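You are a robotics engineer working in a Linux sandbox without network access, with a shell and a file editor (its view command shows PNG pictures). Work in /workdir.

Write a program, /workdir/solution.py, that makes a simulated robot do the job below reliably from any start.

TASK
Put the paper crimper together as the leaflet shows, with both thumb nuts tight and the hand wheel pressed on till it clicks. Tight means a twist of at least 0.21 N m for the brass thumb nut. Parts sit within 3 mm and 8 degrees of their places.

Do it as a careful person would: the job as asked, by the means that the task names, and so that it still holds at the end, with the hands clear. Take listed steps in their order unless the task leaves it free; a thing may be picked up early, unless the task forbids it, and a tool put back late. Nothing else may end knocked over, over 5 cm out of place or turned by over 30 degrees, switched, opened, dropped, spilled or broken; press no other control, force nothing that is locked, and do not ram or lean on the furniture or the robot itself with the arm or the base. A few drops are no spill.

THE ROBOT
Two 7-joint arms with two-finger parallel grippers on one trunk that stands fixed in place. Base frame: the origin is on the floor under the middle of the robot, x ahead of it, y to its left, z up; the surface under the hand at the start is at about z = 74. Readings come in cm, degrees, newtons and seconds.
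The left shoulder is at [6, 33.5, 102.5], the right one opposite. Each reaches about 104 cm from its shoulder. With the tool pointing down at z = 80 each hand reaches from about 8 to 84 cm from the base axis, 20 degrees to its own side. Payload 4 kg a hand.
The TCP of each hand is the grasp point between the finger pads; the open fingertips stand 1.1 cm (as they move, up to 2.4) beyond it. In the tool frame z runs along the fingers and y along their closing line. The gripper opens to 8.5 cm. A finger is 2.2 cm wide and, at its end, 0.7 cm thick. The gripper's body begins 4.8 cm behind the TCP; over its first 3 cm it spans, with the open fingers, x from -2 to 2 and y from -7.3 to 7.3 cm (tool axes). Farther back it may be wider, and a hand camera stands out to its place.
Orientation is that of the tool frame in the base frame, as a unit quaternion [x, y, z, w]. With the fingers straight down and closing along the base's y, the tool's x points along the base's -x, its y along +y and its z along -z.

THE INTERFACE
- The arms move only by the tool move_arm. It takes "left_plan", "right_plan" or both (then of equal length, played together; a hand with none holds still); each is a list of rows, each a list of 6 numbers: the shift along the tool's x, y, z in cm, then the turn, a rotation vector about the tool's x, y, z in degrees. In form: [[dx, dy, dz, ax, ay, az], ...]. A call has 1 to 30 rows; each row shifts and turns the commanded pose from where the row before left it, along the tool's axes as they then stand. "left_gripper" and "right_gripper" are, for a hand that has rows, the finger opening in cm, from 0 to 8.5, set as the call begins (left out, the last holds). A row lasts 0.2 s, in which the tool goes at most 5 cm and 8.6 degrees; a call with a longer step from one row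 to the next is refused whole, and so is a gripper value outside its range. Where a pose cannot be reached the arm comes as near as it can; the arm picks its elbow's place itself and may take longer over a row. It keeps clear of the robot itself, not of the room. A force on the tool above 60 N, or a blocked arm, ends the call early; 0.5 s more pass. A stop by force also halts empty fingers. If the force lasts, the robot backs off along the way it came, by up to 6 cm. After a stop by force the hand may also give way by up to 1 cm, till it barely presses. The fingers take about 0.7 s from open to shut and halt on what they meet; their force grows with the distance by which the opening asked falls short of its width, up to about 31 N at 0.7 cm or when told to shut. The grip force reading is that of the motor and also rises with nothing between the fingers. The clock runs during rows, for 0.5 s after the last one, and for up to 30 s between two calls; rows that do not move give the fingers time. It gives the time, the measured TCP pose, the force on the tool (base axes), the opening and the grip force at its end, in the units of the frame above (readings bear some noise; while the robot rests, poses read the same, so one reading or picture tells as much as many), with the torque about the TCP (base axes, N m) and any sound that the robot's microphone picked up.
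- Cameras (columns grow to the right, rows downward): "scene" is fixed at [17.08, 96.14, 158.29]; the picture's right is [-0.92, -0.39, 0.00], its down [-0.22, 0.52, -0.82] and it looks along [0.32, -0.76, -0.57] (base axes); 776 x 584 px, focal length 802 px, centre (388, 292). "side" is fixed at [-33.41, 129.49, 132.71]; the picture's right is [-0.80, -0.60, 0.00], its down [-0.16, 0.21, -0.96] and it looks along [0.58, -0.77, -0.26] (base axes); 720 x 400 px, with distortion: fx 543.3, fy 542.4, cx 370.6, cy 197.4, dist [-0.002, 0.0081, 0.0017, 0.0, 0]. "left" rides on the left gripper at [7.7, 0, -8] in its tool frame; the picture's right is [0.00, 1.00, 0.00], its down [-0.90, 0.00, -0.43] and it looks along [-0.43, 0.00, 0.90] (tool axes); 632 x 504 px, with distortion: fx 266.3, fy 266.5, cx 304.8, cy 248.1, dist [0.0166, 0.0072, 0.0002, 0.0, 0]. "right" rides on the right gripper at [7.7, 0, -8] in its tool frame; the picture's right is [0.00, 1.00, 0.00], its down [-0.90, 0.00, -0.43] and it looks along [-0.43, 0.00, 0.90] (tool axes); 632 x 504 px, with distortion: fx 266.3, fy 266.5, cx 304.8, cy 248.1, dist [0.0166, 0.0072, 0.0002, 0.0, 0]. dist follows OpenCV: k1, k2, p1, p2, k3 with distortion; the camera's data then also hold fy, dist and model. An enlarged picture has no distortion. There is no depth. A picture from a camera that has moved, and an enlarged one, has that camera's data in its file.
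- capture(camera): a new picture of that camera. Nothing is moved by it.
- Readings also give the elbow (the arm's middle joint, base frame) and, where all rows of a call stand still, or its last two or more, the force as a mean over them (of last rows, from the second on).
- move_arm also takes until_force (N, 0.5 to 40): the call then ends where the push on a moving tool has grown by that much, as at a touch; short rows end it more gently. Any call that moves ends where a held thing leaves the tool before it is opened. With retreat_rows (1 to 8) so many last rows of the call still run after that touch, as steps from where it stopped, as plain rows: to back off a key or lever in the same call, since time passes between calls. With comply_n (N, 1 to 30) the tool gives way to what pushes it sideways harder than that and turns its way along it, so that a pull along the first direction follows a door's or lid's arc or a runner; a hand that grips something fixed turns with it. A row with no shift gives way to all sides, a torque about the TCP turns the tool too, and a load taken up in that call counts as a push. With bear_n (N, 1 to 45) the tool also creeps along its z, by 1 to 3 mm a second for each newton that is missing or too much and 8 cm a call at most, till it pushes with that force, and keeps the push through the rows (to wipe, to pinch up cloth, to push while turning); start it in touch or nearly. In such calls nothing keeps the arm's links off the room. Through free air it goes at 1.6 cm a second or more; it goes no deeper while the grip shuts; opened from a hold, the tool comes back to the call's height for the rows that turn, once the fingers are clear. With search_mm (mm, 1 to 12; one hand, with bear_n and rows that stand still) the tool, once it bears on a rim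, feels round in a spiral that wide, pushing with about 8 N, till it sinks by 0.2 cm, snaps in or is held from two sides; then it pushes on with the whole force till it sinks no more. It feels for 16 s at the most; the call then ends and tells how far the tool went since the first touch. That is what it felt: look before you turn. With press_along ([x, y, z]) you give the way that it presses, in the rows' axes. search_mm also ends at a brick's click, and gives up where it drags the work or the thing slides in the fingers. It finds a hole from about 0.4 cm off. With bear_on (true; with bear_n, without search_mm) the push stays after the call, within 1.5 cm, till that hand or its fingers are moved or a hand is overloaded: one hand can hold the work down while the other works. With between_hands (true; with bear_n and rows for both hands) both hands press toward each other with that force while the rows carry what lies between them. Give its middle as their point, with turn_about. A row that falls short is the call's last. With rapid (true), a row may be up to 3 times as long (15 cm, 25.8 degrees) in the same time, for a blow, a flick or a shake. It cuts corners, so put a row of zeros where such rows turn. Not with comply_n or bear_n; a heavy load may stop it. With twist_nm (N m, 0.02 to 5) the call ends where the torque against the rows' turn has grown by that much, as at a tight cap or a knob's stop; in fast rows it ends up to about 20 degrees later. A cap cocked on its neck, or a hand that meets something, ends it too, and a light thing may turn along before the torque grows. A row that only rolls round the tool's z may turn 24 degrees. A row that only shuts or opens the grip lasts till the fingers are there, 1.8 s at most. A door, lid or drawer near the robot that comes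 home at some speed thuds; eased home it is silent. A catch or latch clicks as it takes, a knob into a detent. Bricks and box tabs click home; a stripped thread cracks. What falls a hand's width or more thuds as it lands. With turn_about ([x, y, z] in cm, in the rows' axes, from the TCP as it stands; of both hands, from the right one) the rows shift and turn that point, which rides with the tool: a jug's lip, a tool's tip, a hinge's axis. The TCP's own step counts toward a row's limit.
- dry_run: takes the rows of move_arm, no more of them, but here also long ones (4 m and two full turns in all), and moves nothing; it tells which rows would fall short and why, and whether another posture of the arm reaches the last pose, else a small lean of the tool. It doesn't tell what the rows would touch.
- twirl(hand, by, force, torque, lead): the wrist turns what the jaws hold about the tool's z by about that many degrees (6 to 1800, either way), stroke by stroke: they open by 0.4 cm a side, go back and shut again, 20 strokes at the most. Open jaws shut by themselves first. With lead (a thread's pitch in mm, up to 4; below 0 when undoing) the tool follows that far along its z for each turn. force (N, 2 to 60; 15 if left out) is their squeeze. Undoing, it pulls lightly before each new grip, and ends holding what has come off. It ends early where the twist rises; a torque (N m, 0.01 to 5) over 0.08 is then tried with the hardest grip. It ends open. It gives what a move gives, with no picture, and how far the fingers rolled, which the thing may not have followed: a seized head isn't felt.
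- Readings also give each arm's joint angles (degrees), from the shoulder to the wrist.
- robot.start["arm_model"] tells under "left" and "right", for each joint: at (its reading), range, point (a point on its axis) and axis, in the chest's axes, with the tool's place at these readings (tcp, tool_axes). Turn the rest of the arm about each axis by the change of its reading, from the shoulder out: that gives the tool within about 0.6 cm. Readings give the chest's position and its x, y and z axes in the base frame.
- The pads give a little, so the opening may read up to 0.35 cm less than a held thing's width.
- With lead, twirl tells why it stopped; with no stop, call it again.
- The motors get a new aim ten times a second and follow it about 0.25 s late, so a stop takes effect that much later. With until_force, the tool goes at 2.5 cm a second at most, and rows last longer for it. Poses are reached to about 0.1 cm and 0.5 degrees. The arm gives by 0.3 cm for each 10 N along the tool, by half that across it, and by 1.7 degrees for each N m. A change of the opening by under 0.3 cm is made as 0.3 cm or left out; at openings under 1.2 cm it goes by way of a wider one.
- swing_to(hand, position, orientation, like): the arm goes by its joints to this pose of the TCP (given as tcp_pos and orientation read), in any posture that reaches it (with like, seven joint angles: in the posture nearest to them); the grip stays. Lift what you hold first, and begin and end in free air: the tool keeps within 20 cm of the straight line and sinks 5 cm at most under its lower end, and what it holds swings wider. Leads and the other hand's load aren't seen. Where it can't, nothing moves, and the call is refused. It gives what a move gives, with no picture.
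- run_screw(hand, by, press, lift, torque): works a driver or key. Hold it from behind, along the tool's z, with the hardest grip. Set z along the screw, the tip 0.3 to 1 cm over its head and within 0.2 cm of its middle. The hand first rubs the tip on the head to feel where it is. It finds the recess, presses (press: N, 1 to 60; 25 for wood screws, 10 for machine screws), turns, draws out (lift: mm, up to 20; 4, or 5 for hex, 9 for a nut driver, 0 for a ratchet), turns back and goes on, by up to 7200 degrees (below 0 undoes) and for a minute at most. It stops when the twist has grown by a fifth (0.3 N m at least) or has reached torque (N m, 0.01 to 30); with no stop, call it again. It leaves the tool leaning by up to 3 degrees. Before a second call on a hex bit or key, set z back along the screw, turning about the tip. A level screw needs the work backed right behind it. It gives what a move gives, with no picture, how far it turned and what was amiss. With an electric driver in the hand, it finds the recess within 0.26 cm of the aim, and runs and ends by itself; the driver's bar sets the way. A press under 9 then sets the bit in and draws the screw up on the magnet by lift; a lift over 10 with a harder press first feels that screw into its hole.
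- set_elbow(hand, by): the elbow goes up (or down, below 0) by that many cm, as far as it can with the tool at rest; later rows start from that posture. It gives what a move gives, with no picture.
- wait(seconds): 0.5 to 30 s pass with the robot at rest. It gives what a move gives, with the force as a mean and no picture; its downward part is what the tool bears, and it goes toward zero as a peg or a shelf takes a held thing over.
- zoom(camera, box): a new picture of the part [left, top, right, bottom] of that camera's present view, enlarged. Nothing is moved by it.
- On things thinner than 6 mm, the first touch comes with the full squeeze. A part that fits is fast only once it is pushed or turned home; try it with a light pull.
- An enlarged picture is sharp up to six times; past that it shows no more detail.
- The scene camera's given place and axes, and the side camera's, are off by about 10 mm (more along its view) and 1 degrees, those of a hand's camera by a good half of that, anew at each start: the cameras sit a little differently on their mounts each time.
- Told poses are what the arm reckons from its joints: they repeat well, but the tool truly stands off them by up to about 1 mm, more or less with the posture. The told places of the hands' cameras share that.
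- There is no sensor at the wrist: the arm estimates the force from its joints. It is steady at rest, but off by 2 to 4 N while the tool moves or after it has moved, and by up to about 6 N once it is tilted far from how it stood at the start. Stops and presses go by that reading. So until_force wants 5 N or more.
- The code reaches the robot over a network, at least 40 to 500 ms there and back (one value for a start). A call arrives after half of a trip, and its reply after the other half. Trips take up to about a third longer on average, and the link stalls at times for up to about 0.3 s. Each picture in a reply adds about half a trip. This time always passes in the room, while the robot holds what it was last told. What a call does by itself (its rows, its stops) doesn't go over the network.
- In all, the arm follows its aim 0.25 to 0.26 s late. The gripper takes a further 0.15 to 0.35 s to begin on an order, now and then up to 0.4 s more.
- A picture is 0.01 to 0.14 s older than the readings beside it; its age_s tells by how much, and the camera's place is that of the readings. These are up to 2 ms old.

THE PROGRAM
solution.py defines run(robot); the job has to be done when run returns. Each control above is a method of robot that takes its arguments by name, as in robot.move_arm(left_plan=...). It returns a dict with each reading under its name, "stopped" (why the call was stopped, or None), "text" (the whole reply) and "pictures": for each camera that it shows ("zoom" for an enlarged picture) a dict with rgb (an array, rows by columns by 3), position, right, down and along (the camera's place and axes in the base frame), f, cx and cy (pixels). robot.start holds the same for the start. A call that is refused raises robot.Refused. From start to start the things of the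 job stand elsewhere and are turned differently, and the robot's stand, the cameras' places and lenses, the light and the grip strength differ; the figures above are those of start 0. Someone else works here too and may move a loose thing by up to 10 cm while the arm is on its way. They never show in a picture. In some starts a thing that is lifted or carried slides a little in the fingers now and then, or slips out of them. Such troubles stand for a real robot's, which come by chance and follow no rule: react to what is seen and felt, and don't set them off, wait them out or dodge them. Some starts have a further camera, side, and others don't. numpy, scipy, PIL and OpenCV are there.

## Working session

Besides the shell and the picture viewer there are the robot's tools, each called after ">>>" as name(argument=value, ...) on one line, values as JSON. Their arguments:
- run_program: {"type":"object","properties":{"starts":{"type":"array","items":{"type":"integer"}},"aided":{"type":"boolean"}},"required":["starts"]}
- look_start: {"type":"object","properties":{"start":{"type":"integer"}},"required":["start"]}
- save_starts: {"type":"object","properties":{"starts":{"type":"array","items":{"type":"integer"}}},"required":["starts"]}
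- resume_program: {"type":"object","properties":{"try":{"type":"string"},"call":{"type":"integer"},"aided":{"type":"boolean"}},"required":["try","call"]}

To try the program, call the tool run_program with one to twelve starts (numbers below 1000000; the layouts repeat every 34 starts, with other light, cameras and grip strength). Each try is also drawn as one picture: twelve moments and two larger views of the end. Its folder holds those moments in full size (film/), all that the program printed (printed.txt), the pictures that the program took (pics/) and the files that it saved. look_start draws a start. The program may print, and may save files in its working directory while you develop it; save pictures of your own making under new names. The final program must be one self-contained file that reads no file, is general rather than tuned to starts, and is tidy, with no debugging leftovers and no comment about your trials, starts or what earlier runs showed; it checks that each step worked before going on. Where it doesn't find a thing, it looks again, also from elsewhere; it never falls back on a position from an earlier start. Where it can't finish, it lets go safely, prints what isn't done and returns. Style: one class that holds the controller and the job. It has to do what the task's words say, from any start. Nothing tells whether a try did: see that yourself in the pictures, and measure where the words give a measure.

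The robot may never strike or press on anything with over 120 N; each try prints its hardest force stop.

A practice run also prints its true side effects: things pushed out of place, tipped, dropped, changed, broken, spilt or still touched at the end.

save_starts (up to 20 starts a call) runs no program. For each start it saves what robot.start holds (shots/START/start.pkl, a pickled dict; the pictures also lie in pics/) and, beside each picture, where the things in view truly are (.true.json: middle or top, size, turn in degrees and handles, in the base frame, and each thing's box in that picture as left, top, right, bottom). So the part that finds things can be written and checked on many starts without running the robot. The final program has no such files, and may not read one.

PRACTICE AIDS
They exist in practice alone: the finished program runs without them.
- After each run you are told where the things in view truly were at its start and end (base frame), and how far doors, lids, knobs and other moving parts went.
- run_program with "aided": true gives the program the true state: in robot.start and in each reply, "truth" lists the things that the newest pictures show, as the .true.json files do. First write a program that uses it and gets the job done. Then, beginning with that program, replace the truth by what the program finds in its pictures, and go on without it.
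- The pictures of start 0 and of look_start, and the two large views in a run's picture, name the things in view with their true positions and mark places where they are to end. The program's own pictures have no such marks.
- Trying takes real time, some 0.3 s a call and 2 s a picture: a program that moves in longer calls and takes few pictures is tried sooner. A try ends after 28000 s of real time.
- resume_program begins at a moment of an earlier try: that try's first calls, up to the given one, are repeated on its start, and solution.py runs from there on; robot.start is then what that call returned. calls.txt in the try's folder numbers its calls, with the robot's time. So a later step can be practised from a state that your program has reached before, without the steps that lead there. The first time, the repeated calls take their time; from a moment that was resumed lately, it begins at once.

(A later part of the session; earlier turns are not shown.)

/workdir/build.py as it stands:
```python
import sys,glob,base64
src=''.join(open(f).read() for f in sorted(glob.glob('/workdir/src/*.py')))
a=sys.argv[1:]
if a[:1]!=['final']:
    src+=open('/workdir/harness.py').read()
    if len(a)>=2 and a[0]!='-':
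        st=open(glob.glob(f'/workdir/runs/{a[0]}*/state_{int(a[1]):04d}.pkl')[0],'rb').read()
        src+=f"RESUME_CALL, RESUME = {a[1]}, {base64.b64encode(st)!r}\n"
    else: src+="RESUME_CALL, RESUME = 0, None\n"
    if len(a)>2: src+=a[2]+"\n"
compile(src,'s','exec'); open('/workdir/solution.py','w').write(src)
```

```bash
cd /workdir; cat src/a_geom.py src/b_vision.py src/c_robot.py
```

```text
from functools import cache
from itertools import product
from types import SimpleNamespace as Record

import cv2
import numpy as np
from scipy.optimize import least_squares
from scipy.spatial import ConvexHull
from scipy.spatial.transform import Rotation

EX, EY, EZ = np.eye(3)


# ---------------------------------------------------------------- poses (4 x 4, cm)

def pose(position=(0, 0, 0), rotation=np.eye(3)):
    T = np.eye(4)
    T[:3, :3], T[:3, 3] = rotation, position
    return T


def shift(x=0.0, y=0.0, z=0.0):
    return pose((x, y, z))


def turn(axis, degrees):
    return pose(rotation=Rotation.from_rotvec(np.radians(degrees) * np.asarray(axis, float)).as_matrix())


def inverse(T):
    return pose(-T[:3, :3].T @ T[:3, 3], T[:3, :3].T)


def apply(T, points):
    return np.asarray(points, float) @ T[:3, :3].T + T[:3, 3]


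def nudged(T, twist):
    """T shifted by twist[:3] and turned about its own origin by twist[3:] (radians), in the outer axes."""
    return pose(T[:3, 3] + twist[:3], Rotation.from_rotvec(twist[3:]).as_matrix() @ T[:3, :3])


def offset(A, B):
    """The twist that nudges A onto B."""
    return np.r_[B[:3, 3] - A[:3, 3], Rotation.from_matrix(B[:3, :3] @ A[:3, :3].T).as_rotvec()]


def gap(A, B):
    """Distance (cm) and angle (degrees) between two poses."""
    twist = offset(A, B)
    return np.linalg.norm(twist[:3]), np.degrees(np.linalg.norm(twist[3:]))


def unit(v):
    return v / np.maximum(np.linalg.norm(v, axis=-1, keepdims=True), 1e-12)


def dot(a, b):
    return (a * b).sum(-1)


# ---------------------------------------------------------------- shapes

def box(xs, ys, zs, rounding=0.0):
    low, high = np.sort(np.array([xs, ys, zs], float), axis=1).T
    return Record(kind="box", low=low, high=high, rounding=rounding,
                  planes=np.r_[np.c_[np.eye(3), -high], np.c_[-np.eye(3), low]])


def rod(start, end, radius, sides=0):
    """A cylinder, or a prism with that many sides and its corners at the radius."""
    start, end = np.array(start, float), np.array(end, float)
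    axis = unit(end - start)
    u = unit(np.cross(axis, EZ if abs(axis[2]) < 0.9 else EY))
    v = np.cross(axis, u)
    n = sides or 12
    angles = np.arange(n) * 2 * np.pi / n
    normals = np.outer(np.cos(angles), u) + np.outer(np.sin(angles), v)
    planes = np.r_[np.c_[normals, -normals @ start - radius * np.cos(np.pi / n)],
                   [[*axis, -axis @ end], [*-axis, axis @ start]]]
    return Record(kind="rod", start=start, end=end, axis=axis, u=u, v=v, radius=radius, sides=sides,
                  normals=normals, planes=planes)


def hull(planes):
    """Convex bodies, each given by its planes, packed for distance and sight tests."""
    return Record(planes=np.concatenate(planes), starts=np.cumsum([0] + [len(p) for p in planes[:-1]]))


def placed(shape, T, margin=0.0):
    """The planes of a shape's solids at a pose, grown by a margin."""
    back = inverse(T)
    return [solid.planes @ back - [0, 0, 0, margin] for solid in shape.solids]


def distance(bodies, points):
    """How far each point is outside the nearest body; below zero inside it."""
    heights = points @ bodies.planes[:, :3].T + bodies.planes[:, 3]
    return np.maximum.reduceat(heights, bodies.starts, axis=-1).min(-1)


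def clearance(body, poses, world):
    """For each pose of a body, the room that is left between it and the world."""
    turns, places = poses[:, :3, :3], poses[:, None, :3, 3]
    room = distance(world.bodies, body.points @ turns.transpose(0, 2, 1) + places).min(1)
    if len(world.points) and room.max() > 0:
        room = np.minimum(room, distance(body.bodies, (world.points - places) @ turns).min(1))
    return room


def hidden(bodies, points, eye):
    """Whether a body lies between each point and the eye."""
    a = points @ bodies.planes[:, :3].T + bodies.planes[:, 3]
    b = bodies.planes[:, :3] @ eye + bodies.planes[:, 3]
    t = a / np.where(np.abs(a - b) < 1e-9, 1e-9, a - b)
    enter = np.maximum.reduceat(np.where(a > 0, np.where(b > 0, 2, t), 0), bodies.starts, axis=1)
    leave = np.minimum.reduceat(np.where((a <= 0) & (b > 0), t, 1), bodies.starts, axis=1)
    return (enter < leave).any(1)


def line_marks(start, end, a, b, rounding, step):
    """Marks along an edge between two faces: rows of place, tangent, both face normals and rounding."""
    length = np.linalg.norm(end - start)
    n = max(1, round(length / step))
    points = start + np.outer((np.arange(n) + 0.75) / (n + 0.5), end - start)
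    return np.c_[points, np.tile(np.r_[(end - start) / length, a, b, rounding], (n, 1))]


def ring_marks(centre, normal, radius, step, hole=False):
    """Marks round the rim of a disc or of a hole."""
    ring = rod(centre, np.add(centre, normal), radius)
    n = max(12, round(2 * np.pi * radius / step))
    angles = np.arange(n) * 2 * np.pi / n
    out = np.outer(np.cos(angles), ring.u) + np.outer(np.sin(angles), ring.v)
    face = np.tile(ring.axis, (n, 1))
    return np.c_[centre + radius * out, np.cross(face, out), face, face if hole else out, np.zeros(n)]


def solid_marks(solid, step):
    if solid.kind == "box":
        for k in range(3):
            i, j = (k + 1) % 3, (k + 2) % 3
            for si, sj in ((-1, -1), (-1, 1), (1, -1), (1, 1)):
                a, b = si * np.eye(3)[i], sj * np.eye(3)[j]
                start = np.where(a + b > 0, solid.high, solid.low)
                end = np.where(np.eye(3)[k] > 0, solid.high, start)
                yield line_marks(start, end, a, b, solid.rounding, step)
        return
    for centre, normal in ((solid.start, -solid.axis), (solid.end, solid.axis)):
        if not solid.sides:
            yield ring_marks(centre, normal, solid.radius, step)
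            continue
        for side in solid.normals:
            middle = centre + side * solid.radius * np.cos(np.pi / solid.sides)
            half = np.cross(normal, side) * solid.radius * np.sin(np.pi / solid.sides)
            yield line_marks(middle - half, middle + half, normal, side, 0, step)
    for a, b in zip(solid.normals[:solid.sides], np.roll(solid.normals, 1, axis=0)):
        corner = unit(a + b) * solid.radius
        yield line_marks(solid.start + corner, solid.end + corner, a, b, 0, step)


def shape(solids, holes=(), step=0.4):
    """A rigid thing: convex solids, with marks on the edges where its surface folds outward."""
    bodies = hull([solid.planes for solid in solids])
    marks = np.concatenate([m for solid in solids for m in solid_marks(solid, step)])
    P, A, B = marks[:, :3], marks[:, 6:9], marks[:, 9:12]
    marks = marks[(distance(bodies, P + 0.02 * A - 0.05 * B) > 0) & (distance(bodies, P + 0.02 * B - 0.05 * A) > 0)]
    corners = marks[:, :3]
    marks = np.concatenate([marks] + [ring_marks(np.array(c, float), n, r, step / 2, True) for c, n, r in holes])
    core = hull([solid.planes + [0, 0, 0, 0.03 + 0.3 * getattr(solid, "rounding", 0)] for solid in solids])
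    flanks = [np.linspace(solid.start, solid.end, 9) + solid.radius * side
              for solid in solids if solid.kind == "rod" and solid.radius > 0.5 for side in solid.normals]
    return Record(solids=solids, marks=marks, corners=corners, skin=np.concatenate([corners] + flanks), core=core, step=step,
                  radius=np.linalg.norm(corners, axis=1).max())


# ---------------------------------------------------------------- fitting shapes to pictures

def project(view, points):
    local = apply(inverse(view.camera), points)
    return local[..., :2] / np.maximum(local[..., 2:], 1e-3) * view.f + view.centre


def cast(view, pixels, height):
    """Where the rays through pixels meet the level plane at that height."""
    rays = np.c_[(np.atleast_2d(pixels) - view.centre) / view.f, np.ones(len(np.atleast_2d(pixels)))]
    rays = rays @ view.camera[:3, :3].T
    return view.camera[:3, 3] + rays * ((height - view.camera[2, 3]) / np.minimum(rays[:, 2:], -1e-3))


def sample(image, pixels):
    flat = pixels.reshape(len(pixels), -1, 2).astype(np.float32)
    values = cv2.remap(image, flat, None, cv2.INTER_LINEAR, borderMode=cv2.BORDER_REPLICATE)
    return values.reshape(pixels.shape[:-1] + image.shape[2:])


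def outline(form, T, view, blockers=None, most=2000):
    """The points of a shape's edges that a view shows, with their outward directions in the picture."""
    eye = apply(inverse(T), view.camera[:3, 3])
    P, tangent, A, B, rounding = np.split(form.marks, [3, 6, 9, 12], axis=1)
    ray = unit(eye - P)
    facing = np.c_[dot(A, ray), dot(B, ray)]
    rim = facing.min(1) < 0
    across = unit(np.cross(tangent, ray))
    across *= np.sign(dot(across, A + B))[:, None]
    P = P + rounding * (np.where(rim[:, None], across, unit(A + B)) - A - B)
    sharp = (dot(A, B) < 0.5) | (dot(A, B) > 0.999)
    keep = (facing.max(1) > 0.02) & (rim | sharp & (facing.min(1) > 0.06))
    rows = [np.c_[P, tangent, across, rim][keep]]
    for solid in form.solids:
        if solid.kind == "rod" and not solid.sides:
            toward = eye - solid.start - solid.axis * ((eye - solid.start) @ solid.axis)
            c = min(solid.radius / np.linalg.norm(toward), 1.0)
            line = line_marks(solid.start, solid.end, EZ, EZ, 0, form.step)[:, :6]
            for side in (-1, 1):
                out = c * unit(toward) + side * np.sqrt(1 - c * c) * np.cross(solid.axis, unit(toward))
                rows.append(np.c_[line[:, :3] + solid.radius * out, line[:, 3:], np.tile([*out, 1], (len(line), 1))])
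    rows = np.concatenate(rows)
    rows = rows[::len(rows) // most + 1]
    rows = rows[~hidden(form.core, rows[:, :3], eye)]
    points = apply(T, rows[:, :3])
    pixels = project(view, points)
    along = project(view, apply(T, rows[:, :3] + 0.01 * rows[:, 3:6])) - pixels
    outward = project(view, apply(T, rows[:, :3] + 0.01 * rows[:, 6:9])) - pixels
    normals = unit(along[:, ::-1] * [1, -1])
    normals *= np.where(dot(normals, outward) < 0, -1, 1)[:, None]
    depth = (points - view.camera[:3, 3]) @ view.camera[:3, 2]
    keep = ((pixels > 4) & (pixels < np.array(view.rgb.shape[1::-1]) - 5)).all(1) & (depth > 2)
    keep &= np.linalg.norm(along, axis=1) * depth / view.f > 0.0025
    if blockers is not None and keep.any():
        keep[keep] = ~hidden(blockers, points[keep], view.camera[:3, 3])
    return Record(points=points[keep], pixels=pixels[keep], normals=normals[keep], rim=rows[keep, 9] > 0,
                  scale=view.f / depth[keep], share=keep.sum() / max(len(keep), 1))


def match_edges(view, seen, reach):
    """For each outline point, how far along its normal (px) the likeliest edge lies, and how clear that is."""
    span = np.maximum(reach * seen.scale, 2.5)
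    stride = max(1.0, span.max() / 16)
    steps = np.arange(-np.ceil(span.max() / stride) - 2, np.ceil(span.max() / stride) + 3) * stride
    sideways = seen.normals[:, ::-1] * [1, -1] * np.clip(0.05 * seen.scale, 0.8, 3)[:, None]
    grid = (seen.pixels[:, None, None] + steps[None, :, None, None] * seen.normals[:, None, None]
            + np.arange(-2, 3)[None, None, :, None] * sideways[:, None, None])
    profile = sample(view.smooth, grid).mean(2)
    slope = np.linalg.norm(profile[:, 2:] - profile[:, :-2], axis=2)
    left, middle, right = slope[:, :-2], slope[:, 1:-1], slope[:, 2:]
    place = steps[2:-2] + stride * 0.5 * (right - left) / np.maximum(2 * middle - left - right, 1e-6)
    clarity = np.where((middle >= left) & (middle > right), middle / (middle + 0.05), 0)
    merit = clarity ** 2 * np.exp(-0.5 * (place / (0.7 * span[:, None])) ** 2)
    best = (np.arange(len(merit)), merit.argmax(1))
    return np.where(merit[best] > 0, place[best], 0), np.where(merit[best] > 0, clarity[best], 0), span


def edge_equations(form, T, view, blockers, reach):
    """Weighted equations (cm) that pull a shape's outline onto a picture's edges, or None if it isn't in sight."""
    seen = outline(form, T, view, blockers)
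    if len(seen.points) < 6:
        return None
    miss, clarity, span = match_edges(view, seen, reach)
    local = apply(inverse(view.camera), seen.points)
    pull = np.c_[seen.normals, -dot(seen.normals, local[:, :2]) / local[:, 2]] @ view.camera[:3, :3].T
    weight = clarity * np.where(seen.rim, 1, 0.7) / np.sqrt(1 + (miss / (0.35 * span)) ** 2)
    weight /= np.maximum(0.03, 0.25 * span / seen.scale)
    close = np.abs(miss) < np.maximum(1.2, 0.05 * seen.scale)
    return Record(points=seen.points, pull=pull * weight[:, None], miss=miss / seen.scale * weight,
                  agree=close * np.minimum(1, clarity / 0.5), rim=seen.rim)


def stiffness(sigmas):
    """Weights of a prior, from its spreads along three axes (cm) and about them (degrees)."""
    return np.diag(1 / (np.array(sigmas, float) * np.repeat([1, np.pi / 180], 3)) ** 2)


def fit(form, T, view, blockers=None, sigmas=(1, 1, 1, 15, 15, 15), reach=0.5, axes=np.eye(3)):
    """Refine a pose on a picture's edges. Gives it with the share of its edges that the picture bears out."""
    spin = np.kron(np.eye(2), axes)
    prior, guess = spin @ stiffness(sigmas) @ spin.T, T
    for width in np.r_[np.geomspace(reach, min(reach, 0.08), 7), 0.06, 0.06]:
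        equations = edge_equations(form, T, view, blockers, width)
        if equations is None:
            return T, 0.0
        J = np.c_[equations.pull, np.cross(equations.points - T[:3, 3], equations.pull)]
        damping = stiffness([width] * 3 + [40 * width] * 3)
        T = nudged(T, np.linalg.solve(prior + damping + J.T @ J, prior @ offset(T, guess) + J.T @ equations.miss))
    return T, float(equations.agree.mean())


def make_view(picture, correction=np.eye(4)):
    axes = Rotation.from_matrix(np.array([picture["right"], picture["down"], picture["along"]]).T).as_matrix()
    told, rgb = pose(picture["position"], axes), np.asarray(picture["rgb"], np.float32)
    logs = np.log(cv2.GaussianBlur(rgb, (0, 0), 1.5) + 4)
    return Record(told=told, camera=told @ correction, f=picture["f"], centre=np.array([picture["cx"], picture["cy"]]) - 0.5,
                  rgb=rgb, smooth=cv2.GaussianBlur(np.sqrt(rgb / 255), (0, 0), 0.8),
                  tint=logs[..., [0, 2, 1]] - logs[..., 1:2] * np.float32([1, 1, 0]))


# ---------------------------------------------------------------- the arms and their grippers

SHOULDER = {"left": np.array([6, 33.5, 102.5]), "right": np.array([6, -33.5, 102.5])}
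OTHER = {"left": "right", "right": "left"}
UPPER_ARM, FOREARM, HAND_LENGTH, REACH = 42.05, 31.45, 30.95, 72.9
MOUNT = pose((7.7, 0, -8)) @ turn(EY, -25.5) @ turn(EZ, 90)
PICTURE = Record(size=np.array([632, 504]), f=266.3, centre=np.array([305, 248]))


def wrapped(degrees):
    return (degrees + 180) % 360 - 180


def pointing_down(position, heading, lean=(0, 0, 0)):
    """A tool pose: its camera toward the heading, and the whole then leant by a rotation vector."""
    return pose(position, Rotation.from_rotvec(lean).as_matrix()) @ turn(EZ, heading) @ turn(EX, 180)


def attitude(T):
    """The heading and lean of a tool pose."""
    lean = unit(np.cross(-EZ, T[:3, 2])) * np.arccos(np.clip(-T[2, 2], -1, 1))
    ahead = Rotation.from_rotvec(-lean).apply(T[:3, 0])
    return np.degrees(np.arctan2(ahead[1], ahead[0])), lean


def wrist_of(tools):
    return tools[..., :3, 3] - HAND_LENGTH * tools[..., :3, 2]


def posture(hand, tools, elbow=None):
    """The arm's stretch and the wrist's roll and bend at tool poses; with the elbow up, unless it is given."""
    line = wrist_of(tools) - SHOULDER[hand]
    span, along = np.linalg.norm(line, axis=-1), unit(line)
    cos = np.clip((span ** 2 + FOREARM ** 2 - UPPER_ARM ** 2) / (2 * span * FOREARM), -1, 1)[..., None]
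    forearm = along * cos - unit(EZ - along * along[..., 2:]) * np.sqrt(1 - cos ** 2)
    if elbow is not None:
        forearm = unit(wrist_of(tools) - elbow)
    x, y, z = (dot(forearm, tools[..., :3, k]) for k in range(3))
    return span, np.degrees(np.arctan2(y, x)), np.degrees(np.arccos(np.clip(z, -1, 1)))


def strain(hand, tools):
    """How awkward tool poses are for an arm; endless for those that it can't take."""
    span, roll, bend = posture(hand, tools)
    lean = np.degrees(np.arccos(np.clip(-tools[..., 2, 2], -1, 1)))
    cost = (lean / 25) ** 2 + (np.maximum(span - 68, 0) / 4) ** 2 + (np.maximum(np.abs(roll) - 110, 0) / 50) ** 2
    able = (span < REACH) & (span > 34) & (np.abs(roll) < 165) & (bend > 22) & (bend < 108) & (lean < 66)
    return np.where(able, cost, np.inf)


def within_reach(hand, T, pivot=None, reach=REACH):
    """The pose leant about a pivot toward the shoulder, as far as the arm's length demands."""
    pivot = T[:3, 3] if pivot is None else pivot
    a, b = wrist_of(T) - pivot, SHOULDER[hand] - pivot
    limit = (a @ a + b @ b - reach ** 2) / (2 * np.linalg.norm(a) * np.linalg.norm(b))
    excess = np.degrees(np.arccos(np.clip(unit(a) @ unit(b), -1, 1)) - np.arccos(np.clip(limit, -1, 1)))
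    return pose(pivot) @ turn(unit(np.cross(a, b)), max(excess, 0)) @ pose(-pivot) @ T


def viewpoint(hand, target, distance, heading, lean=(0, 0, 0)):
    """A tool pose whose camera sees the target clear of the fingers."""
    sight = MOUNT[:3, 3] + distance * unit(np.array([-0.1, 0, 1]))
    return within_reach(hand, pointing_down(target, heading, lean) @ pose(-sight), np.array(target, float), 70)


def between(A, B, spin=0.0):
    """Poses on the straight way from A to B; the heading changes the way that is nearest to spin."""
    (heading, lean), (final_heading, final_lean) = attitude(A), attitude(B)
    spin += wrapped(final_heading - heading - spin)
    n = max(gap(A, B)[0] / 4, (abs(spin) + np.degrees(np.linalg.norm(final_lean - lean))) / 8, 1)
    return [pointing_down(A[:3, 3] + t * (B[:3, 3] - A[:3, 3]), heading + t * spin, lean + t * (final_lean - lean))
            for t in np.linspace(0, 1, int(np.ceil(n)) + 1)[1:]]


def rows_through(poses, pace=4.8):
    """The rows of move_arm that lead through the poses."""
    rows = []
    for A, B in zip(poses, poses[1:]):
        length, angle = gap(A, B)
        n = int(np.ceil(max(length / pace, angle / 8.4, 1)))
        way = [nudged(A, offset(A, B) * k / n) for k in range(n + 1)]
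        for P, Q in zip(way, way[1:]):
            rows.append((offset(np.eye(4), inverse(P) @ Q) * np.repeat([1, 180 / np.pi], 3)).tolist())
    return rows


def fingertip(opening):
    """How far the fingertips stand beyond the TCP."""
    return np.sqrt(5.75 ** 2 - (opening / 2 - 0.57) ** 2) - 3.3


def prism(xs, section):
    """A convex solid between two values of x, given by its section in y and z."""
    corners = np.array([(x, y, z) for x in xs for y, z in section], float)
    return Record(corners=corners, planes=np.unique(ConvexHull(corners).equations.round(6), axis=0))


@cache
def gripper(width, play=0.0):
    """The hand in the tool's axes, its fingers with play outward: pads, fingers, links, body and camera."""
    inner, tip, solids = width / 2, fingertip(width), []
    back = inner + 0.72 + play
    for side, (half, section) in product((-1, 1), (
            (1.1, [(inner, tip), (back, tip), (back, tip - 3.75), (inner, tip - 3.75)]),
            (0.8, [(back, tip - 0.2), (back + 0.65, tip - 0.6), (back + 0.8, tip - 4.4), (back, tip - 4.4)]),
            (2.0, [(inner, tip - 4.3), (back, tip - 3.75), (back + 2.3, tip - 4.5), (7.4, -7), (7.4, -11), (0.5, -11), (0.5, -7.5)]))):
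        solids.append(prism((-half, half), [(side * y, z) for y, z in section]))
    for xs, half, front, rear in (((-2, 2), 4, -5.8, -8), ((-4.6, 4.6), 4.9, -7.6, -36), ((-8, -3), 2.5, -8, -22),
                                  ((5.4, 11.2), 2.5, -6.6, -12)):
        solids.append(prism(xs, [(-half, front), (half, front), (half, rear), (-half, rear)]))
    return Record(solids=solids, points=np.concatenate([solid.corners for solid in solids]),
                  bodies=hull([solid.planes for solid in solids]), in_sight=Record(solids=solids[:-2]))
```

```bash
cd /workdir; cat src/d_parts.py src/e_find.py
```

```text
# ---------------------------------------------------------------- the crimper (x ahead, y along the rollers)

TABLE, BOARD = 74.0, 0.9
SIDES = (1, -1)


def frame_shape():
    solids = [box((-8, 8), (-9.3, 9.3), (0, 1.35), 0.1)]
    for side in SIDES:
        solids += [rod((-1.52 * side, 6.7 * side, 9), (-1.52 * side, 6.7 * side, 11), 0.3),
                   box((-0.8, 0.8), (6 * side, 7.4 * side), (1, 2.8), 0.08)]
        for face in SIDES:
            solids += [box((0.64 * face, 2.39 * face), (6 * side, 7.4 * side), (1, 9.17), 0.08),
                       box((0.8 * face, 2.39 * face), (5.5 * side, 6.1 * side), (1, 3.45), 0.08),
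                       rod((5.5 * face, 3 * side, 1), (5.5 * face, 3 * side, 2.75), 0.3)]
    return shape(solids)


def board_shape():
    """The board round the frame, with the holders of bridge, rollers and wheel."""
    solids = [box((-9.5, 18.5), (-36, 36), (-3, 0))]
    for side in SIDES:
        solids += [box((4.3, 9.7), 23.5 + side * np.array([4.55, 5.45]), (0, 1)),
                   box((3.9, 7.1), -30.9 + side * np.array([1.0, 1.5]), (0, 1.5))]
        for middle in (23.5, -22.5):
            ys = middle + side * np.array([6.4, 7.2])
            solids += [box(14.3 + face * np.array([0.65, 1.45]), ys, (0, 2.5)) for face in SIDES]
    return shape(solids)


def roller_shape(stub):
    solids = [rod((0, -5.4, 0), (0, 5.4, 0), 1.5), rod((0, -9.4 if stub else -9, 0), (0, 9, 0), 0.6)]
    return shape(solids + [rod((0, -11.2, 0), (0, -9, 0), 0.39)] * stub)


FORMS = dict(
    table=shape([box((0, 200), (-200, 200), (TABLE - 10, TABLE))], step=100),
    leaflet=shape([box((0, 1), (-25, 25), (0, 32))], step=1.5),
    frame=frame_shape(), board=board_shape(), purple=roller_shape(False), teal=roller_shape(True),
    wood=shape([box((-2.1, 2.1), (-4.8, 4.8), (-1.7, 1.7))],
               [((0, 3 * side, 1.7 * face), face * EZ, 0.36) for side in SIDES for face in SIDES]),
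    bearing=shape([box((-half, half), ys, (-0.95, 0.95), 0.05)
                   for half, ys in ((1.1, (0.075, 1.85)), (0.59, (-1.5, 0.1)), (1.1, (-1.85, -1.47)))], step=0.2),
    bridge=shape([box((-2.4, 2.4), (-8, 8), (-0.4, 0.4))],
                 [((-1.52 * side, 6.7 * side, 0.4 * face), face * EZ, 0.38) for side in SIDES for face in SIDES]),
    nut=shape([rod((0, 0, -0.35), (0, 0, 0.75), 1.4, 12), rod((0, 0, -0.75), (0, 0, -0.3), 0.65)],
              [((0, 0, 0.75 * face), face * EZ, 0.33) for face in SIDES], 0.2),
    wheel=shape([rod((0, -0.9, 0), (0, 0.9, 0), 2.2)], [((0, 0.9 * face, 0), face * EY, 0.425) for face in SIDES], 0.25))

LYING, ON_SIDE, ON_END = np.eye(4), turn(EY, 90), turn(EX, 90)

# The ways that each part can rest, with the turn about the upright after which each looks the same.
RESTS = dict(
    frame=[(LYING, 180)], purple=[(LYING, 180)], teal=[(LYING, 360)], bridge=[(LYING, 180), (turn(EY, 180), 180)],
    wood=[(LYING, 180), (ON_SIDE, 180), (ON_END, 180)], nut=[(LYING, 30), (turn(EX, 180), 30), (ON_END, 360)],
    bearing=[(LYING, 360), (ON_SIDE, 360), (ON_END, 180), (inverse(ON_END), 180)], wheel=[(LYING, 180), (ON_END, 1)])

# Colours as logarithms of red / green, blue / green and green, less those of the mat: mean and spread.
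TINTS = dict(
    mat=((0, 0, -0.1), (0.02, 0.025, 0.35)), table=((0.2, -0.265, 0.15), (0.025, 0.045, 0.35)),
    frame=((0.09, -0.11, 0.3), (0.03, 0.04, 0.35)), bridge=((0.065, -0.05, 0.4), (0.03, 0.035, 0.35)),
    wood=((0.3, -0.39, -0.05), (0.04, 0.06, 0.4)), nut=((0.25, -0.78, -0.1), (0.1, 0.16, 0.55)),
    bearing=((0.07, -0.005, -0.9), (0.025, 0.04, 0.45)), wheel=((1.05, -0.07, -1), (0.25, 0.12, 0.5)),
    purple=((0.35, 0.52, -0.55), (0.1, 0.15, 0.5)), teal=((-0.78, 0, -0.1), (0.25, 0.08, 0.5)))
GLINTING = ("nut", "bridge", "frame")

COUNTS = dict(purple=1, teal=1, bridge=1, wheel=1, wood=2, bearing=4, nut=2)
HOLDERS = dict(purple=shift(14.3, 23.5, 1.8), teal=shift(14.3, -22.5, 1.8), bridge=shift(7, 23.5, 1.4), wheel=shift(5.5, -30.9, 2.2))
LEAFLET = shift(22.5, 0, -BOARD) @ turn(EY, 27)


def seat(kind, name, T, entry, way=EZ, rest=0.0):
    """A part's place in the frame. It comes from the side of way, meets the frame at the distance entry and slides on to rest."""
    return Record(kind=kind, name=name, T=T, entry=entry, way=way, rest=rest)


def bearing_seats(level, height):
    return [seat("bearing", f"{level} {name} bearing block", turn(EZ, yaw) @ shift(0, 7.4, height), 10.1 - height)
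            for name, yaw in (("left", 0), ("right", 180))]


STEPS = [[seat("wood", "rear wooden block", shift(5.5, 0, 3.05), 1.5), seat("wood", "front wooden block", shift(-5.5, 0, 3.05), 1.5)],
         [seat("purple", "purple roller", shift(z=3.4), 6.35)],
         bearing_seats("lower", 4.95),
         [seat("teal", "teal roller", shift(z=6.5), 3.25)],
         bearing_seats("upper", 8.05),
         [seat("bridge", "bridge", shift(z=9.55), 1.85)],
         [seat("nut", "left thumb nut", shift(-1.52, 6.7, 10.7), 1.05, rest=0.55),
          seat("nut", "right thumb nut", shift(1.52, -6.7, 10.7), 1.05, rest=0.55)],
         [seat("wheel", "hand wheel", shift(0, -10.3, 6.5), 1.8, -EY, 0.2)]]


def turns(axis, step, flip=None):
    """All turns about an axis in such steps, and the same after a half turn about the axis flip."""
    ways = [turn(axis, angle) for angle in np.arange(0, 360, step)]
    return np.array(ways + [way @ turn(flip, 180) for way in ways if flip is not None])


SYMMETRIES = dict(wood=turns(EZ, 180, EY), purple=turns(EY, 5, EZ), teal=turns(EY, 5), bearing=turns(EY, 180),
                  bridge=turns(EZ, 180), nut=turns(EZ, 30), wheel=turns(EY, 7.5, EZ))


def pinch(width, face, offsets, depths, across=EX, middle=(0, 0, 0), most=180):
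    """Two faces to grip, and the ways to do so: slanted by up to most, shifted along them, the tips so deep past their middle."""
    base = pointing_down(middle, 0 if across is EY else 90)
    return Record(width=width, face=face, offsets=offsets, depths=depths, most=most, T=ON_SIDE @ base if across is EZ else base)


ROLLER_PINCH = pinch(3.0, (5.4, 0.6), (0, -1.2, 1.2, -2.4, 2.4), (0.6, 0.9, 1.2), most=30)
PINCHES = dict(
    wood=[pinch(4.2, (4.8, 1.7), (0, -1.2, 1.2, -2.4, 2.4), (-0.6, 0, 0.6, 1.2)),
          pinch(3.4, (4.8, 2.1), (0,), (-0.6, 0.3, 1.2), EZ)],
    purple=[ROLLER_PINCH], teal=[ROLLER_PINCH],
    bearing=[pinch(2.2, (0.89, 0.95), np.arange(-4, 5) * 0.3, (-0.1, 0.25, 0.6, 0.9), middle=(0, 0.96, 0)),
             pinch(3.7, (1.1, 0.95), (0, -0.5, 0.5), (-0.2, 0.1, 0.4, 0.7), EY),
             pinch(1.9, (0.89, 1.1), (0, -0.5, 0.5), (0, 0.4, 0.8), EZ, (0, 0.96, 0))],
    bridge=[pinch(4.8, (8, 0.4), (0, -1.2, 1.2), (0.15, 0.5, 0.9))],
    nut=[pinch(2.7, (0.36, 0.55), (0,), (0.15, 0.45, 0.7), middle=(0, 0, 0.2))],
    wheel=[pinch(4.4, (0.9, 0.6), (0, -0.4, 0.4), (0.3, 0.6, 0.9, 1.2))])


@cache
def grasps(kind):
    """The ways to hold a part: poses of the tool in the part's axes, with their widths and how poor the hold is."""
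    found = []
    for faces in PINCHES[kind]:
        tip, hand, rows = fingertip(faces.width), gripper(faces.width + 0.4), []
        grid = np.array([(x, 0, z) for x, z in product(*(np.linspace(-half, half, int(half / 0.06)) for half in faces.face))])
        for slant, heading, aside, depth in product(np.arange(-172.5, 181, 7.5), (0, 180), faces.offsets, faces.depths):
            T = turn(EY, slant) @ turn(EZ, heading) @ shift(aside, 0, depth - tip)
            local = apply(inverse(T), grid)
            touched = grid[(np.abs(local[:, 0]) < 1.1) & (local[:, 2] < tip - 0.05) & (local[:, 2] > tip - 3.75)]
            if abs(slant) <= faces.most and len(touched) > 3:
                rows.append((faces.T @ T, len(touched), np.linalg.norm(apply(faces.T, touched.mean(0)))))
        fullest = np.percentile([area for _, area, _ in rows], 80)
        for T, area, lever in rows:
            if area > 0.3 * fullest and distance(hand.bodies, apply(inverse(T), FORMS[kind].skin)).min() > 0.1:
                found.append((T, faces.width, 0.4 * max(fullest / area - 1, 0) + (lever / 2.2) ** 2))
    poses, widths, costs = map(np.array, zip(*found))
    return Record(poses=poses, widths=widths, costs=costs)


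# ---------------------------------------------------------------- finding parts

def mat_tint(view):
    """The tint of the mat, which is the bluest of the large areas in a picture."""
    tints = view.tint[::4, ::4].reshape(-1, 3)
    order = np.argsort(tints[:, 0] - tints[:, 1])
    tint = np.median(tints[order[len(order) // 14:len(order) // 6]], axis=0)
    return np.median(tints[np.abs(tints - tint)[:, :2].max(1) < 0.05], axis=0)


def mat_mask(view, board):
    """Which pixels have the mat behind them."""
    pixels = np.dstack(np.meshgrid(*(np.arange(2, n, 4) for n in PICTURE.size)))
    local = apply(inverse(board), cast(view, pixels.reshape(-1, 2), board[2, 3]))
    inside = (np.abs(local[:, :2] - (4.5, 0)) < (12.8, 34.8)).all(1).reshape(pixels.shape[:2])
    return cv2.resize(inside.astype(np.float32), view.rgb.shape[1::-1])


def likeness(kind, view, glints=True):
    """For each pixel, how likely it is by its colour to show that kind of part."""
    odds = {name: np.exp(-0.5 * (((view.tint - np.float32(view.mat + mean)) / np.float32(spread)) ** 2).sum(2))
            for name, (mean, spread) in TINTS.items()}
    if kind == "wood":
        odds["wood"], odds["table"] = odds["wood"] + odds["table"] * view.on_mat, odds["table"] * (1 - view.on_mat)
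    share = odds[kind] / (sum(odds.values()) + 0.003)
    return np.maximum(share, np.float32(0.6) * (view.rgb[..., :2].min(2) > 235)) if glints and kind in GLINTING else share


def evidence(kind, view, blur):
    """Maps to score outlines on: the products of the picture's gradients at a blur (px), and the part's colour."""
    image = cv2.GaussianBlur(view.smooth, (0, 0), blur)
    gx, gy = (cv2.Sobel(image, cv2.CV_32F, *order, scale=np.hypot(blur, 1.2) / 8) for order in ((1, 0), (0, 1)))
    return Record(edges=np.dstack([dot(gx, gx), dot(gx, gy), dot(gy, gy)]), colour=likeness(kind, view))


def scores(seen, maps, shifts=np.zeros((1, 2))):
    """How well an outline, moved by each of the shifts (px), follows edges and encloses the part's colour."""
    if seen.rim.sum() < 8:
        return np.zeros(len(shifts)), np.zeros(len(shifts))
    pixels = seen.pixels + shifts[:, None]
    xx, xy, yy = np.moveaxis(sample(maps.edges, pixels), -1, 0)
    nx, ny = seen.normals.T
    across = xx * nx * nx + 2 * xy * nx * ny + yy * ny * ny
    clear = np.sqrt(np.maximum(2 * across - xx - yy, 0))
    edge = np.average(clear / (clear + 0.012), axis=1, weights=np.where(seen.rim, 1, 0.6))
    step = (0.3 * seen.scale[:, None] * seen.normals)[seen.rim]
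    colour = sample(maps.colour, pixels[:, seen.rim] - step) - sample(maps.colour, pixels[:, seen.rim] + step)
    return edge, colour.mean(1)


def floor_under(bodies, point):
    """The height of the topmost body at a place."""
    column = np.c_[np.tile(point[:2], (150, 1)), TABLE + np.arange(150) / 10 - 0.05]
    return column[distance(bodies, column) < 0, 2].max(initial=TABLE - 0.05) + 0.05


def set_down(form, T, level, eye):
    """The pose moved along the line of sight until the shape's lowest point is on a level."""
    ray = T[:3, 3] - eye
    return pose(ray * (level - apply(T, form.corners)[:, 2].min()) / ray[2]) @ T


def unrest(form, T, ground):
    """By how much a pose sinks into the ground, or lacks its support on some side of its middle."""
    if ground is None:
        return 0
    points = apply(T, form.corners)
    gaps, away = distance(ground.bodies, points), (points - T[:3, 3])[:, :2]
    hanging = max(gaps[side > -0.3].min() for side in np.c_[away, -away].T)
    return min(max(0, -gaps.min() - 0.1) + max(0, hanging - 0.1), 0.7)


def slopes(place, radius, ground):
    """How a part may lie at a place, flat or tipped over a step: the tilt and the level of its lowest point."""
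    if ground is None:
        return [(np.eye(4), TABLE + BOARD)]
    middle = floor_under(ground.bodies, place)
    levels, tilted = [middle], []
    for way in (EX, -EX, EY, -EY):
        ahead, behind = ([floor_under(ground.bodies, place + side * share * (radius + 0.5) * way) for share in (0.5, 1)]
                         for side in SIDES)
        low, high = min(ahead), min(max(behind + [middle]), min(ahead) + 3.5)
        if high - low > 0.3:
            levels += [level for level in (low, high) if abs(level - middle) < 1.5 and np.abs(level - np.array(levels)).min() > 0.3]
            steepest = np.degrees(np.arctan(min(high - low + 0.6, 1.2 * radius) / min(radius, 3 + radius / 3)))
            tilted += [(turn(np.cross(EZ, way), share * steepest), low) for share in (0.35, 0.6, 0.85)]
    return [(np.eye(4), level) for level in levels] + tilted


def stances(kind, place, ground):
    """The attitudes that a part may have at a place: rotation, level of its lowest point, and how odd it is."""
    radius = FORMS[kind].radius
    ways = slopes(place, radius, ground)
    for rank, (rest, period) in enumerate(RESTS[kind]):
        for yaw in np.arange(0, period, np.clip(25 / radius, 4, min(12, period / 3 + 4))) - 90:
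            for slope, level in ways:
                if rank < 2 or slope[2, 2] == 1:
                    yield slope @ turn(EZ, yaw) @ rest, level, 0.01 * rank + 0.01 * (slope[2, 2] < 1)


def upright_axis(T):
    """The one of a pose's axes, either way round, that points most nearly up."""
    return max(np.r_[T[:3, :3].T, -T[:3, :3].T], key=lambda axis: axis[2])


def settle(kind, T, level, view, ground, reach=0.4):
    """Fit a part that rests on a level: flat if it nearly is, else with its tilt left free."""
    form, eye = FORMS[kind], view.camera[:3, 3]
    if ground is None:
        return fit(form, T, view, view.blockers, (2, 2, 2, 1, 1, 5), 3 * reach)
    for width in (reach, 0.15):
        up = upright_axis(T)
        flat = up[2] > np.cos(np.radians(3))
        if flat:
            T = nudged(T, np.r_[0, 0, 0, np.cross(up, EZ)])
        sigmas = (0.6, 0.6, 0.04, 0.3, 0.3, 12) if flat else (0.6, 0.6, 0.15, 6, 6, 12)
        T, agreement = fit(form, set_down(form, T, level, eye), view, view.blockers, sigmas, width)
    return T, agreement


def merit(kind, T, agreement, view, maps):
    """How sure a fitted pose is: about 1 for a part that is there, and less where little of it is in sight."""
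    seen = outline(FORMS[kind], T, view, view.blockers)
    edge, colour = scores(seen, maps)
    return (0.4 * agreement + 0.6 * edge[0] + 0.3 * colour[0]) * min(1, 0.3 + seen.share)


def locate(kind, view, place, ground, guesses=(), span=None):
    """The best pose for a part that the view shows within a span of a place, and its merit."""
    form, eye = FORMS[kind], view.camera[:3, 3]
    scale, span = view.f / ((place - eye) @ view.camera[:3, 2]), span or min(0.55 * form.radius, 4.5)
    steps = np.linspace(-span, span, 2 * int(min(span / 0.2, 9)) + 1) * scale
    coarse, fine = evidence(kind, view, 0.55 * (steps[1] - steps[0])), evidence(kind, view, max(0.5, 0.025 * scale))
    shifts, ranked = np.dstack(np.meshgrid(steps, steps)).reshape(-1, 2), []
    for stance, level, oddness in stances(kind, place, ground):
        T = set_down(form, pose(place) @ stance, level, eye)
        seen = outline(form, T, view, most=80)
        score = sum(scores(seen, coarse, shifts)) * min(1, 0.3 + seen.share)
        T[:3, 3] = cast(view, project(view, T[:3, 3]) + shifts[score.argmax()], T[2, 3])[0]
        ranked.append((score.max() - oddness - 0.3 * unrest(form, T, ground), T, level, oddness))
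    results = []
    for _, T, level, oddness in sorted(ranked, key=lambda entry: -entry[0])[:12]:
        T, agreement = settle(kind, T, level, view, ground)
        results.append((T, merit(kind, T, agreement, view, fine) - oddness - 0.5 * unrest(form, T, ground)))
    for guess in guesses:
        T, agreement = fit(form, guess, view, view.blockers, (0.4, 0.4, 0.08, 1.5, 1.5, 4), 0.4)
        results.append((T, merit(kind, T, agreement, view, fine) + 0.02))
    return max(results, key=lambda result: result[1])


def spots(kind, view, known, count):
    """Places where the view shows a patch of a part's colour and size, apart from the known bodies."""
    step, radius = 0.3, FORMS[kind].radius
    xs, ys = np.meshgrid(np.arange(18, 100, step), np.arange(-65, 65, step))
    points = np.dstack([xs, ys, np.full_like(xs, TABLE + 2)])
    pixels = project(view, points)
    share = sample(likeness(kind, view, kind != "nut"), pixels) * ((pixels > 0) & (pixels < PICTURE.size)).all(2)
    share[share > 0.05] *= ~hidden(known, points[share > 0.05], view.camera[:3, 3])
    for _ in range(count):
        near, far = (cv2.GaussianBlur(share, (0, 0), width * radius / step) for width in (0.4, 1.0))
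        best = np.unravel_index((near - far).argmax(), near.shape)
        if near[best] - far[best] < 0.1:
            return
        yield points[best]
        share[np.linalg.norm(points - points[best], axis=2) < radius + 0.3] = 0


def hand_eye(sightings, correction, frame):
    """The camera's correction and the frame's pose that fit the sightings (told camera pose, frame as seen from it)."""
    def misfit(x):
        C, F = nudged(correction, x[:6]), nudged(frame, x[6:])
        return np.concatenate([offset(told @ C @ seen, F) / np.repeat([0.06, 0.003], 3) for told, seen in sightings]
                              + [offset(np.eye(4), C) / [0.5, 0.5, 1, 0.015, 0.015, 0.015],
                                 [(F[2, 3] - TABLE - BOARD) / 0.15, F[0, 2] / 0.001, F[1, 2] / 0.001]])

    x = least_squares(misfit, np.zeros(12), loss="soft_l1", f_scale=2).x
    return nudged(correction, x[:6]), nudged(frame, x[6:])
```

```bash
cd /workdir; cat harness.py dev.py mont.py; ls runs
```

```text
# ======== development harness
import pickle, base64, time, traceback
from PIL import Image
np.set_printoptions(precision=2, suppress=True, linewidth=200)
LOG = open("log.txt", "w")
def log(*a): print(*a, file=LOG, flush=True)
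def ypr(T): return np.r_[T[:3,3],Rotation.from_matrix(T[:3,:3]).as_euler('xyz',degrees=True)]
def tw(A,B): return offset(A,B)*np.repeat([1,180/np.pi],3)
class Proxy:
    def __init__(s, robot, n=0): s.r, s.n, s.start, s.Refused = robot, n, robot.start, robot.Refused
    def __getattr__(s, name):
        def call(**k):
            s.n += 1
            try: r = getattr(s.r, name)(**k)
            except s.r.Refused as e:
                log(f"  #{s.n} {name} REFUSED {e}"); raise
            h = k.get("hand") or ("left" if "left_plan" in k else "right")
            if name not in ("zoom", "capture"):
                o = {a: (len(b) if a.endswith("plan") else np.round(b, 2).tolist() if not isinstance(b, str) else b) for a, b in k.items()}
                extra = {a: b for a, b in r.items() if not a.startswith(("left_", "right_", "chest", "stopped")) and "joints allow" not in a and a not in ("text", "pictures", "clock", "stopped", "truth")}
                log(f"  #{s.n} t{r.get('clock')} {name.replace('move_arm','')} {' '.join(f'{a}={b}' for a,b in o.items()).replace('left_','l').replace('right_','r')} p{r.get(h+'_tcp_pos')} F{r.get(h+'_wrist_force')} M{r.get(h+'_torque')} w{r.get(h+'_grip_width')} g{r.get(h+'_finger_force')}", (r.get("stopped") or "").replace("the force on the tool changed by as much as was asked; the commanded pose now lies on the row's line, as far along as the tool got","FORCE"), extra or "")
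            s.last = r
            return r
        return call
def draw(view, items):
    im = view.rgb.astype(np.uint8).copy()
    for form, T, bl in items:
        s = outline(form, T, view, bl)
        if len(s.points) < 1: continue
        miss, cl, _ = match_edges(view, s, 0.06)
        ok = (np.abs(miss) < np.maximum(1.2, 0.05 * s.scale)) & (cl > .25)
        for p, o in zip(s.pixels, ok): cv2.circle(im, tuple(np.round(p * 16).astype(int)), 20, (0,255,0) if o else (255,0,0), -1, cv2.LINE_AA, 4)
    return im
SEATS = {s.name: s for st in STEPS for s in st}
class Dev(Crimper):
    def snap(s):
        d = {k: v for k, v in s.__dict__.items() if k not in ("robot", "state", "view") and k[0] != "_"}
        return pickle.dumps(d)
    def save(s, tag, items):
        im = draw(s.view, items); cv2.putText(im, f"{s.robot.n} {tag}", (5, 20), 0, 0.7, (255, 255, 0), 2)
        Image.fromarray(im).save(f"ov_{s.robot.n:04d}_{tag.split()[0]}.jpg", quality=85)
    def look(s, hand, *a, **k):
        s.view = super().look(hand, *a, **k)
        open(f"look_{s.robot.n:04d}.pkl", "wb").write(pickle.dumps((s.snap(), {k: v for k, v in s.state.items() if k.startswith(("left_", "right_"))}, hand, a, k)))
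        return s.view
    def survey(s, *a):
        super().survey(*a); log("survey", a, {k: s.missing(k) for k in COUNTS if s.missing(k)})
        s.save("survey", [(FORMS[p.kind], p.T, None) for p in s.parts])
    def look_again(s, hand, part, *a, **k):
        old = part.T; r = super().look_again(hand, part, *a, **k)
        log(f"#{s.robot.n} look_again", part.kind, r, ypr(part.T), "moved", tw(old, part.T))
        s.save(f"again {part.kind} {r}", [(FORMS[part.kind], part.T, s.view.blockers)]); return r
    def move_part(s, *a):
        open(f"state_{s.robot.n:04d}.pkl", "wb").write(s.snap()); return super().move_part(*a)
    def choose(s, *a, **k):
        t = time.process_time(); m = super().choose(*a, **k)
        if m:
            G = m.part.T @ m.symmetry @ m.grasp; P = m.goal.T @ m.grasp
            f = lambda T: '%.0f/%.0f/%.0f l%.0f' % (*posture(m.hand, T), np.degrees(np.arccos(-T[2, 2])))
            log(f"#{s.robot.n} CHOOSE {m.goal.seat.name if m.goal.seat else 'TABLE ' + m.part.kind} {m.hand} c{m.cost:.1f} w{m.width} pick {f(G)} put {f(P)} tcp {m.grasp[:3,3]} cam {P[:2,0]} {time.process_time()-t:.1f}s")
        return m
    def measure_held(s):
        old = s.held.T; v = super().measure_held(); h = s.held
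        log(f"#{s.robot.n} held {h.kind} score {h.score:.2f} moved", tw(old, h.T))
        s._ov = (FORMS[h.kind], s.tool(h.hand) @ h.T, v.blockers); s.save(f"held {h.kind}", [s._ov]); return v
    def frame_in(s, view):
        s._F = super().frame_in(view); return s._F
    def line_up(s, goal):
        r = super().line_up(goal); s.block(s.view, frame=False)
        log(f"#{s.robot.n} line_up frame", tw(s.frame, s._F), "home", ypr(r), "off", tw(r, s.tool(s.held.hand)))
        s.save(f"held {s.held.kind}", [s._ov, (FORMS["frame"], s._F, s.view.blockers)]); return r
    def inspect(s, hand, seat):
        r = super().inspect(hand, seat); log(f"#{s.robot.n} inspect {seat.name} short {r[1]:.2f} sure {r[2]:.2f} frame", tw(s.frame, s._F))
        s.save(f"inspect {seat.kind} {r[1]:.2f}", [(FORMS[seat.kind], pose(r[1] * seat.way) @ r[0], s.view.blockers)]); return r
    def recover(s, *a):
        log("TROUBLE", traceback.format_exc().splitlines()[-1]); s._n = getattr(s, "_n", 0) + 1
        if s._n > 5: raise ValueError("dev: too many troubles")
        return super().recover(*a)
    def prepare(s):
        if s.frame is None:
            super().prepare(); log("frame", ypr(s.frame), [ypr(c) for c in s.correction.values()])
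def run(robot):
    job = Dev(Proxy(robot, RESUME_CALL))
    if RESUME:
        job.__dict__.update(pickle.loads(base64.b64decode(RESUME)))
    try:
        job.run()
    except Exception:
        print(traceback.format_exc()[-700:]); log(traceback.format_exc())
    print("calls", job.robot.n, "clock", job.state["clock"], "done", len(job.filled))
import sys,pickle,glob,json,os
import numpy as np
np.set_printoptions(precision=3,suppress=True,linewidth=200)
from PIL import Image
for _f in sorted(glob.glob('/workdir/src/*.py')): exec(compile(open(_f).read(),_f,'exec'))
def draw(view,items,scale=1):
    im=view.rgb.astype(np.uint8); im=cv2.resize(im,None,fx=scale,fy=scale,interpolation=cv2.INTER_CUBIC) if scale!=1 else im
    for it in items:
        s=outline(it[0],it[1],view,it[2] if len(it)>2 else None)
        if len(s.points)<1: continue
        miss,cl,_=match_edges(view,s,0.06)
        ok=(np.abs(miss)<np.maximum(1.2,0.05*s.scale))&(cl>.25)
        for p,o in zip(s.pixels,ok): cv2.circle(im,tuple(np.round(((p+.5)*scale-.5)*16).astype(int)),20,(0,255,0) if o else (255,0,0),-1,cv2.LINE_AA,4)
    return im
def sheet(ims,out,cols=2,scale=1):
    ims=[cv2.resize(i,None,fx=scale,fy=scale,interpolation=cv2.INTER_AREA) if scale!=1 else i for i in ims]
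    h=max(i.shape[0] for i in ims);w=max(i.shape[1] for i in ims)
    M=np.zeros((h*((len(ims)+cols-1)//cols),w*cols,3),np.uint8)
    for k,i in enumerate(ims): M[h*(k//cols):h*(k//cols)+i.shape[0],w*(k%cols):w*(k%cols)+i.shape[1]]=i
    Image.fromarray(M).save(out)
def ypr(T): return np.r_[T[:3,3],Rotation.from_matrix(T[:3,:3]).as_euler('xyz',degrees=True)]
def escore(form,T,view,bl=None):
    s=outline(form,T,view,bl)
    if len(s.points)<3: return np.zeros(0)
    g=np.linalg.norm(sample(view.smooth,s.pixels+s.normals)-sample(view.smooth,s.pixels-s.normals),axis=1)
    return np.sqrt(g)
def tune(make,D,free,views,Ts,rounds=4,span=0.25,sig=(1,1,1,5,5,5)):
    for it in range(rounds):
        F=make(D)
        for i,v in enumerate(views): Ts[i],q=fit(F,Ts[i],[(v,None)],sig,0.3 if it<2 else .15)
        for k in free:
            xs=D[k]+np.linspace(-1,1,13)*span*(0.3 if k[0]=='r' else 1)
            sc=[]
            for x in xs:
                F=make({**D,k:x}); sc.append(np.concatenate([escore(F,T,v) for v,T in zip(views,Ts)]).mean())
            sc=np.convolve(np.pad(sc,1,'edge'),[.25,.5,.25],'valid'); D[k]=round(float(xs[np.argmax(sc)]),3)
        span*=0.6
        print(it,D,flush=True)
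    F=make(D)
    for i,v in enumerate(views):
        Ts[i],q=fit(F,Ts[i],[(v,None)],sig,.15); print(ypr(Ts[i]),round(q,2))
    return F
def loadpic(path,corr=np.eye(4)):
    c=json.load(open(path[:-4]+'.json')); c['rgb']=np.array(Image.open(path).convert('RGB')); return make_view(c,corr)
class FakeRobot:
    def __init__(s,start,pic): s.start,s.pic=start,pic
    def zoom(s,**k): return {'pictures':{'zoom':s.pic}}
def rundir(r): return r if '/' in r else glob.glob(f'/workdir/runs/{r}*')[0]
def load_look(r,n):
    d=rundir(r); looks=sorted(glob.glob(d+'/look_*.pkl')); pics=sorted(glob.glob(d+'/pics/*_zoom.png'),key=lambda f:int(os.path.basename(f).split('_')[0]))[-len(looks):]
    i=looks.index(f'{d}/look_{n:04d}.pkl'); snap,state,hand,a,k=pickle.load(open(looks[i],'rb'))
    c=json.load(open(pics[i][:-4]+'.json')); c['rgb']=np.array(Image.open(pics[i]).convert('RGB'))
    job=Crimper(FakeRobot(state,c)); job.__dict__.update({k:v for k,v in pickle.loads(snap).items() if k[0]!='_'})
    a=[next((p for p in job.parts if np.allclose(p.T,x.T)),None) if isinstance(x,Record) else x for x in a]
    job.args=a
    return job,hand,job.look(hand,*a,**k)
import sys
from PIL import Image
def mont(files,out,cols=2,scale=1.0):
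    ims=[Image.open(f).convert('RGB') for f in files]
    w=int(max(i.width for i in ims)*scale);h=int(max(i.height for i in ims)*scale)
    M=Image.new('RGB',(w*cols,h*((len(ims)+cols-1)//cols)))
    for k,i in enumerate(ims): M.paste(i.resize((int(i.width*scale),int(i.height*scale)),Image.LANCZOS),(w*(k%cols),h*(k//cols)))
    M.save(out)
if __name__=='__main__':
    mont(sys.argv[4:],sys.argv[1],int(sys.argv[2]),float(sys.argv[3]))
002_start0
003_start0
004_start0
005_start0
006_start0
007_start0
008_start0
008_start1
008_start12
008_start14
008_start15
008_start17
008_start18
008_start2
008_start3
008_start4
008_start5
008_start8
009_start0
010_start0
011_start0
```

```bash
cd /workdir; python3 build.py
```

```text
(no output)
```

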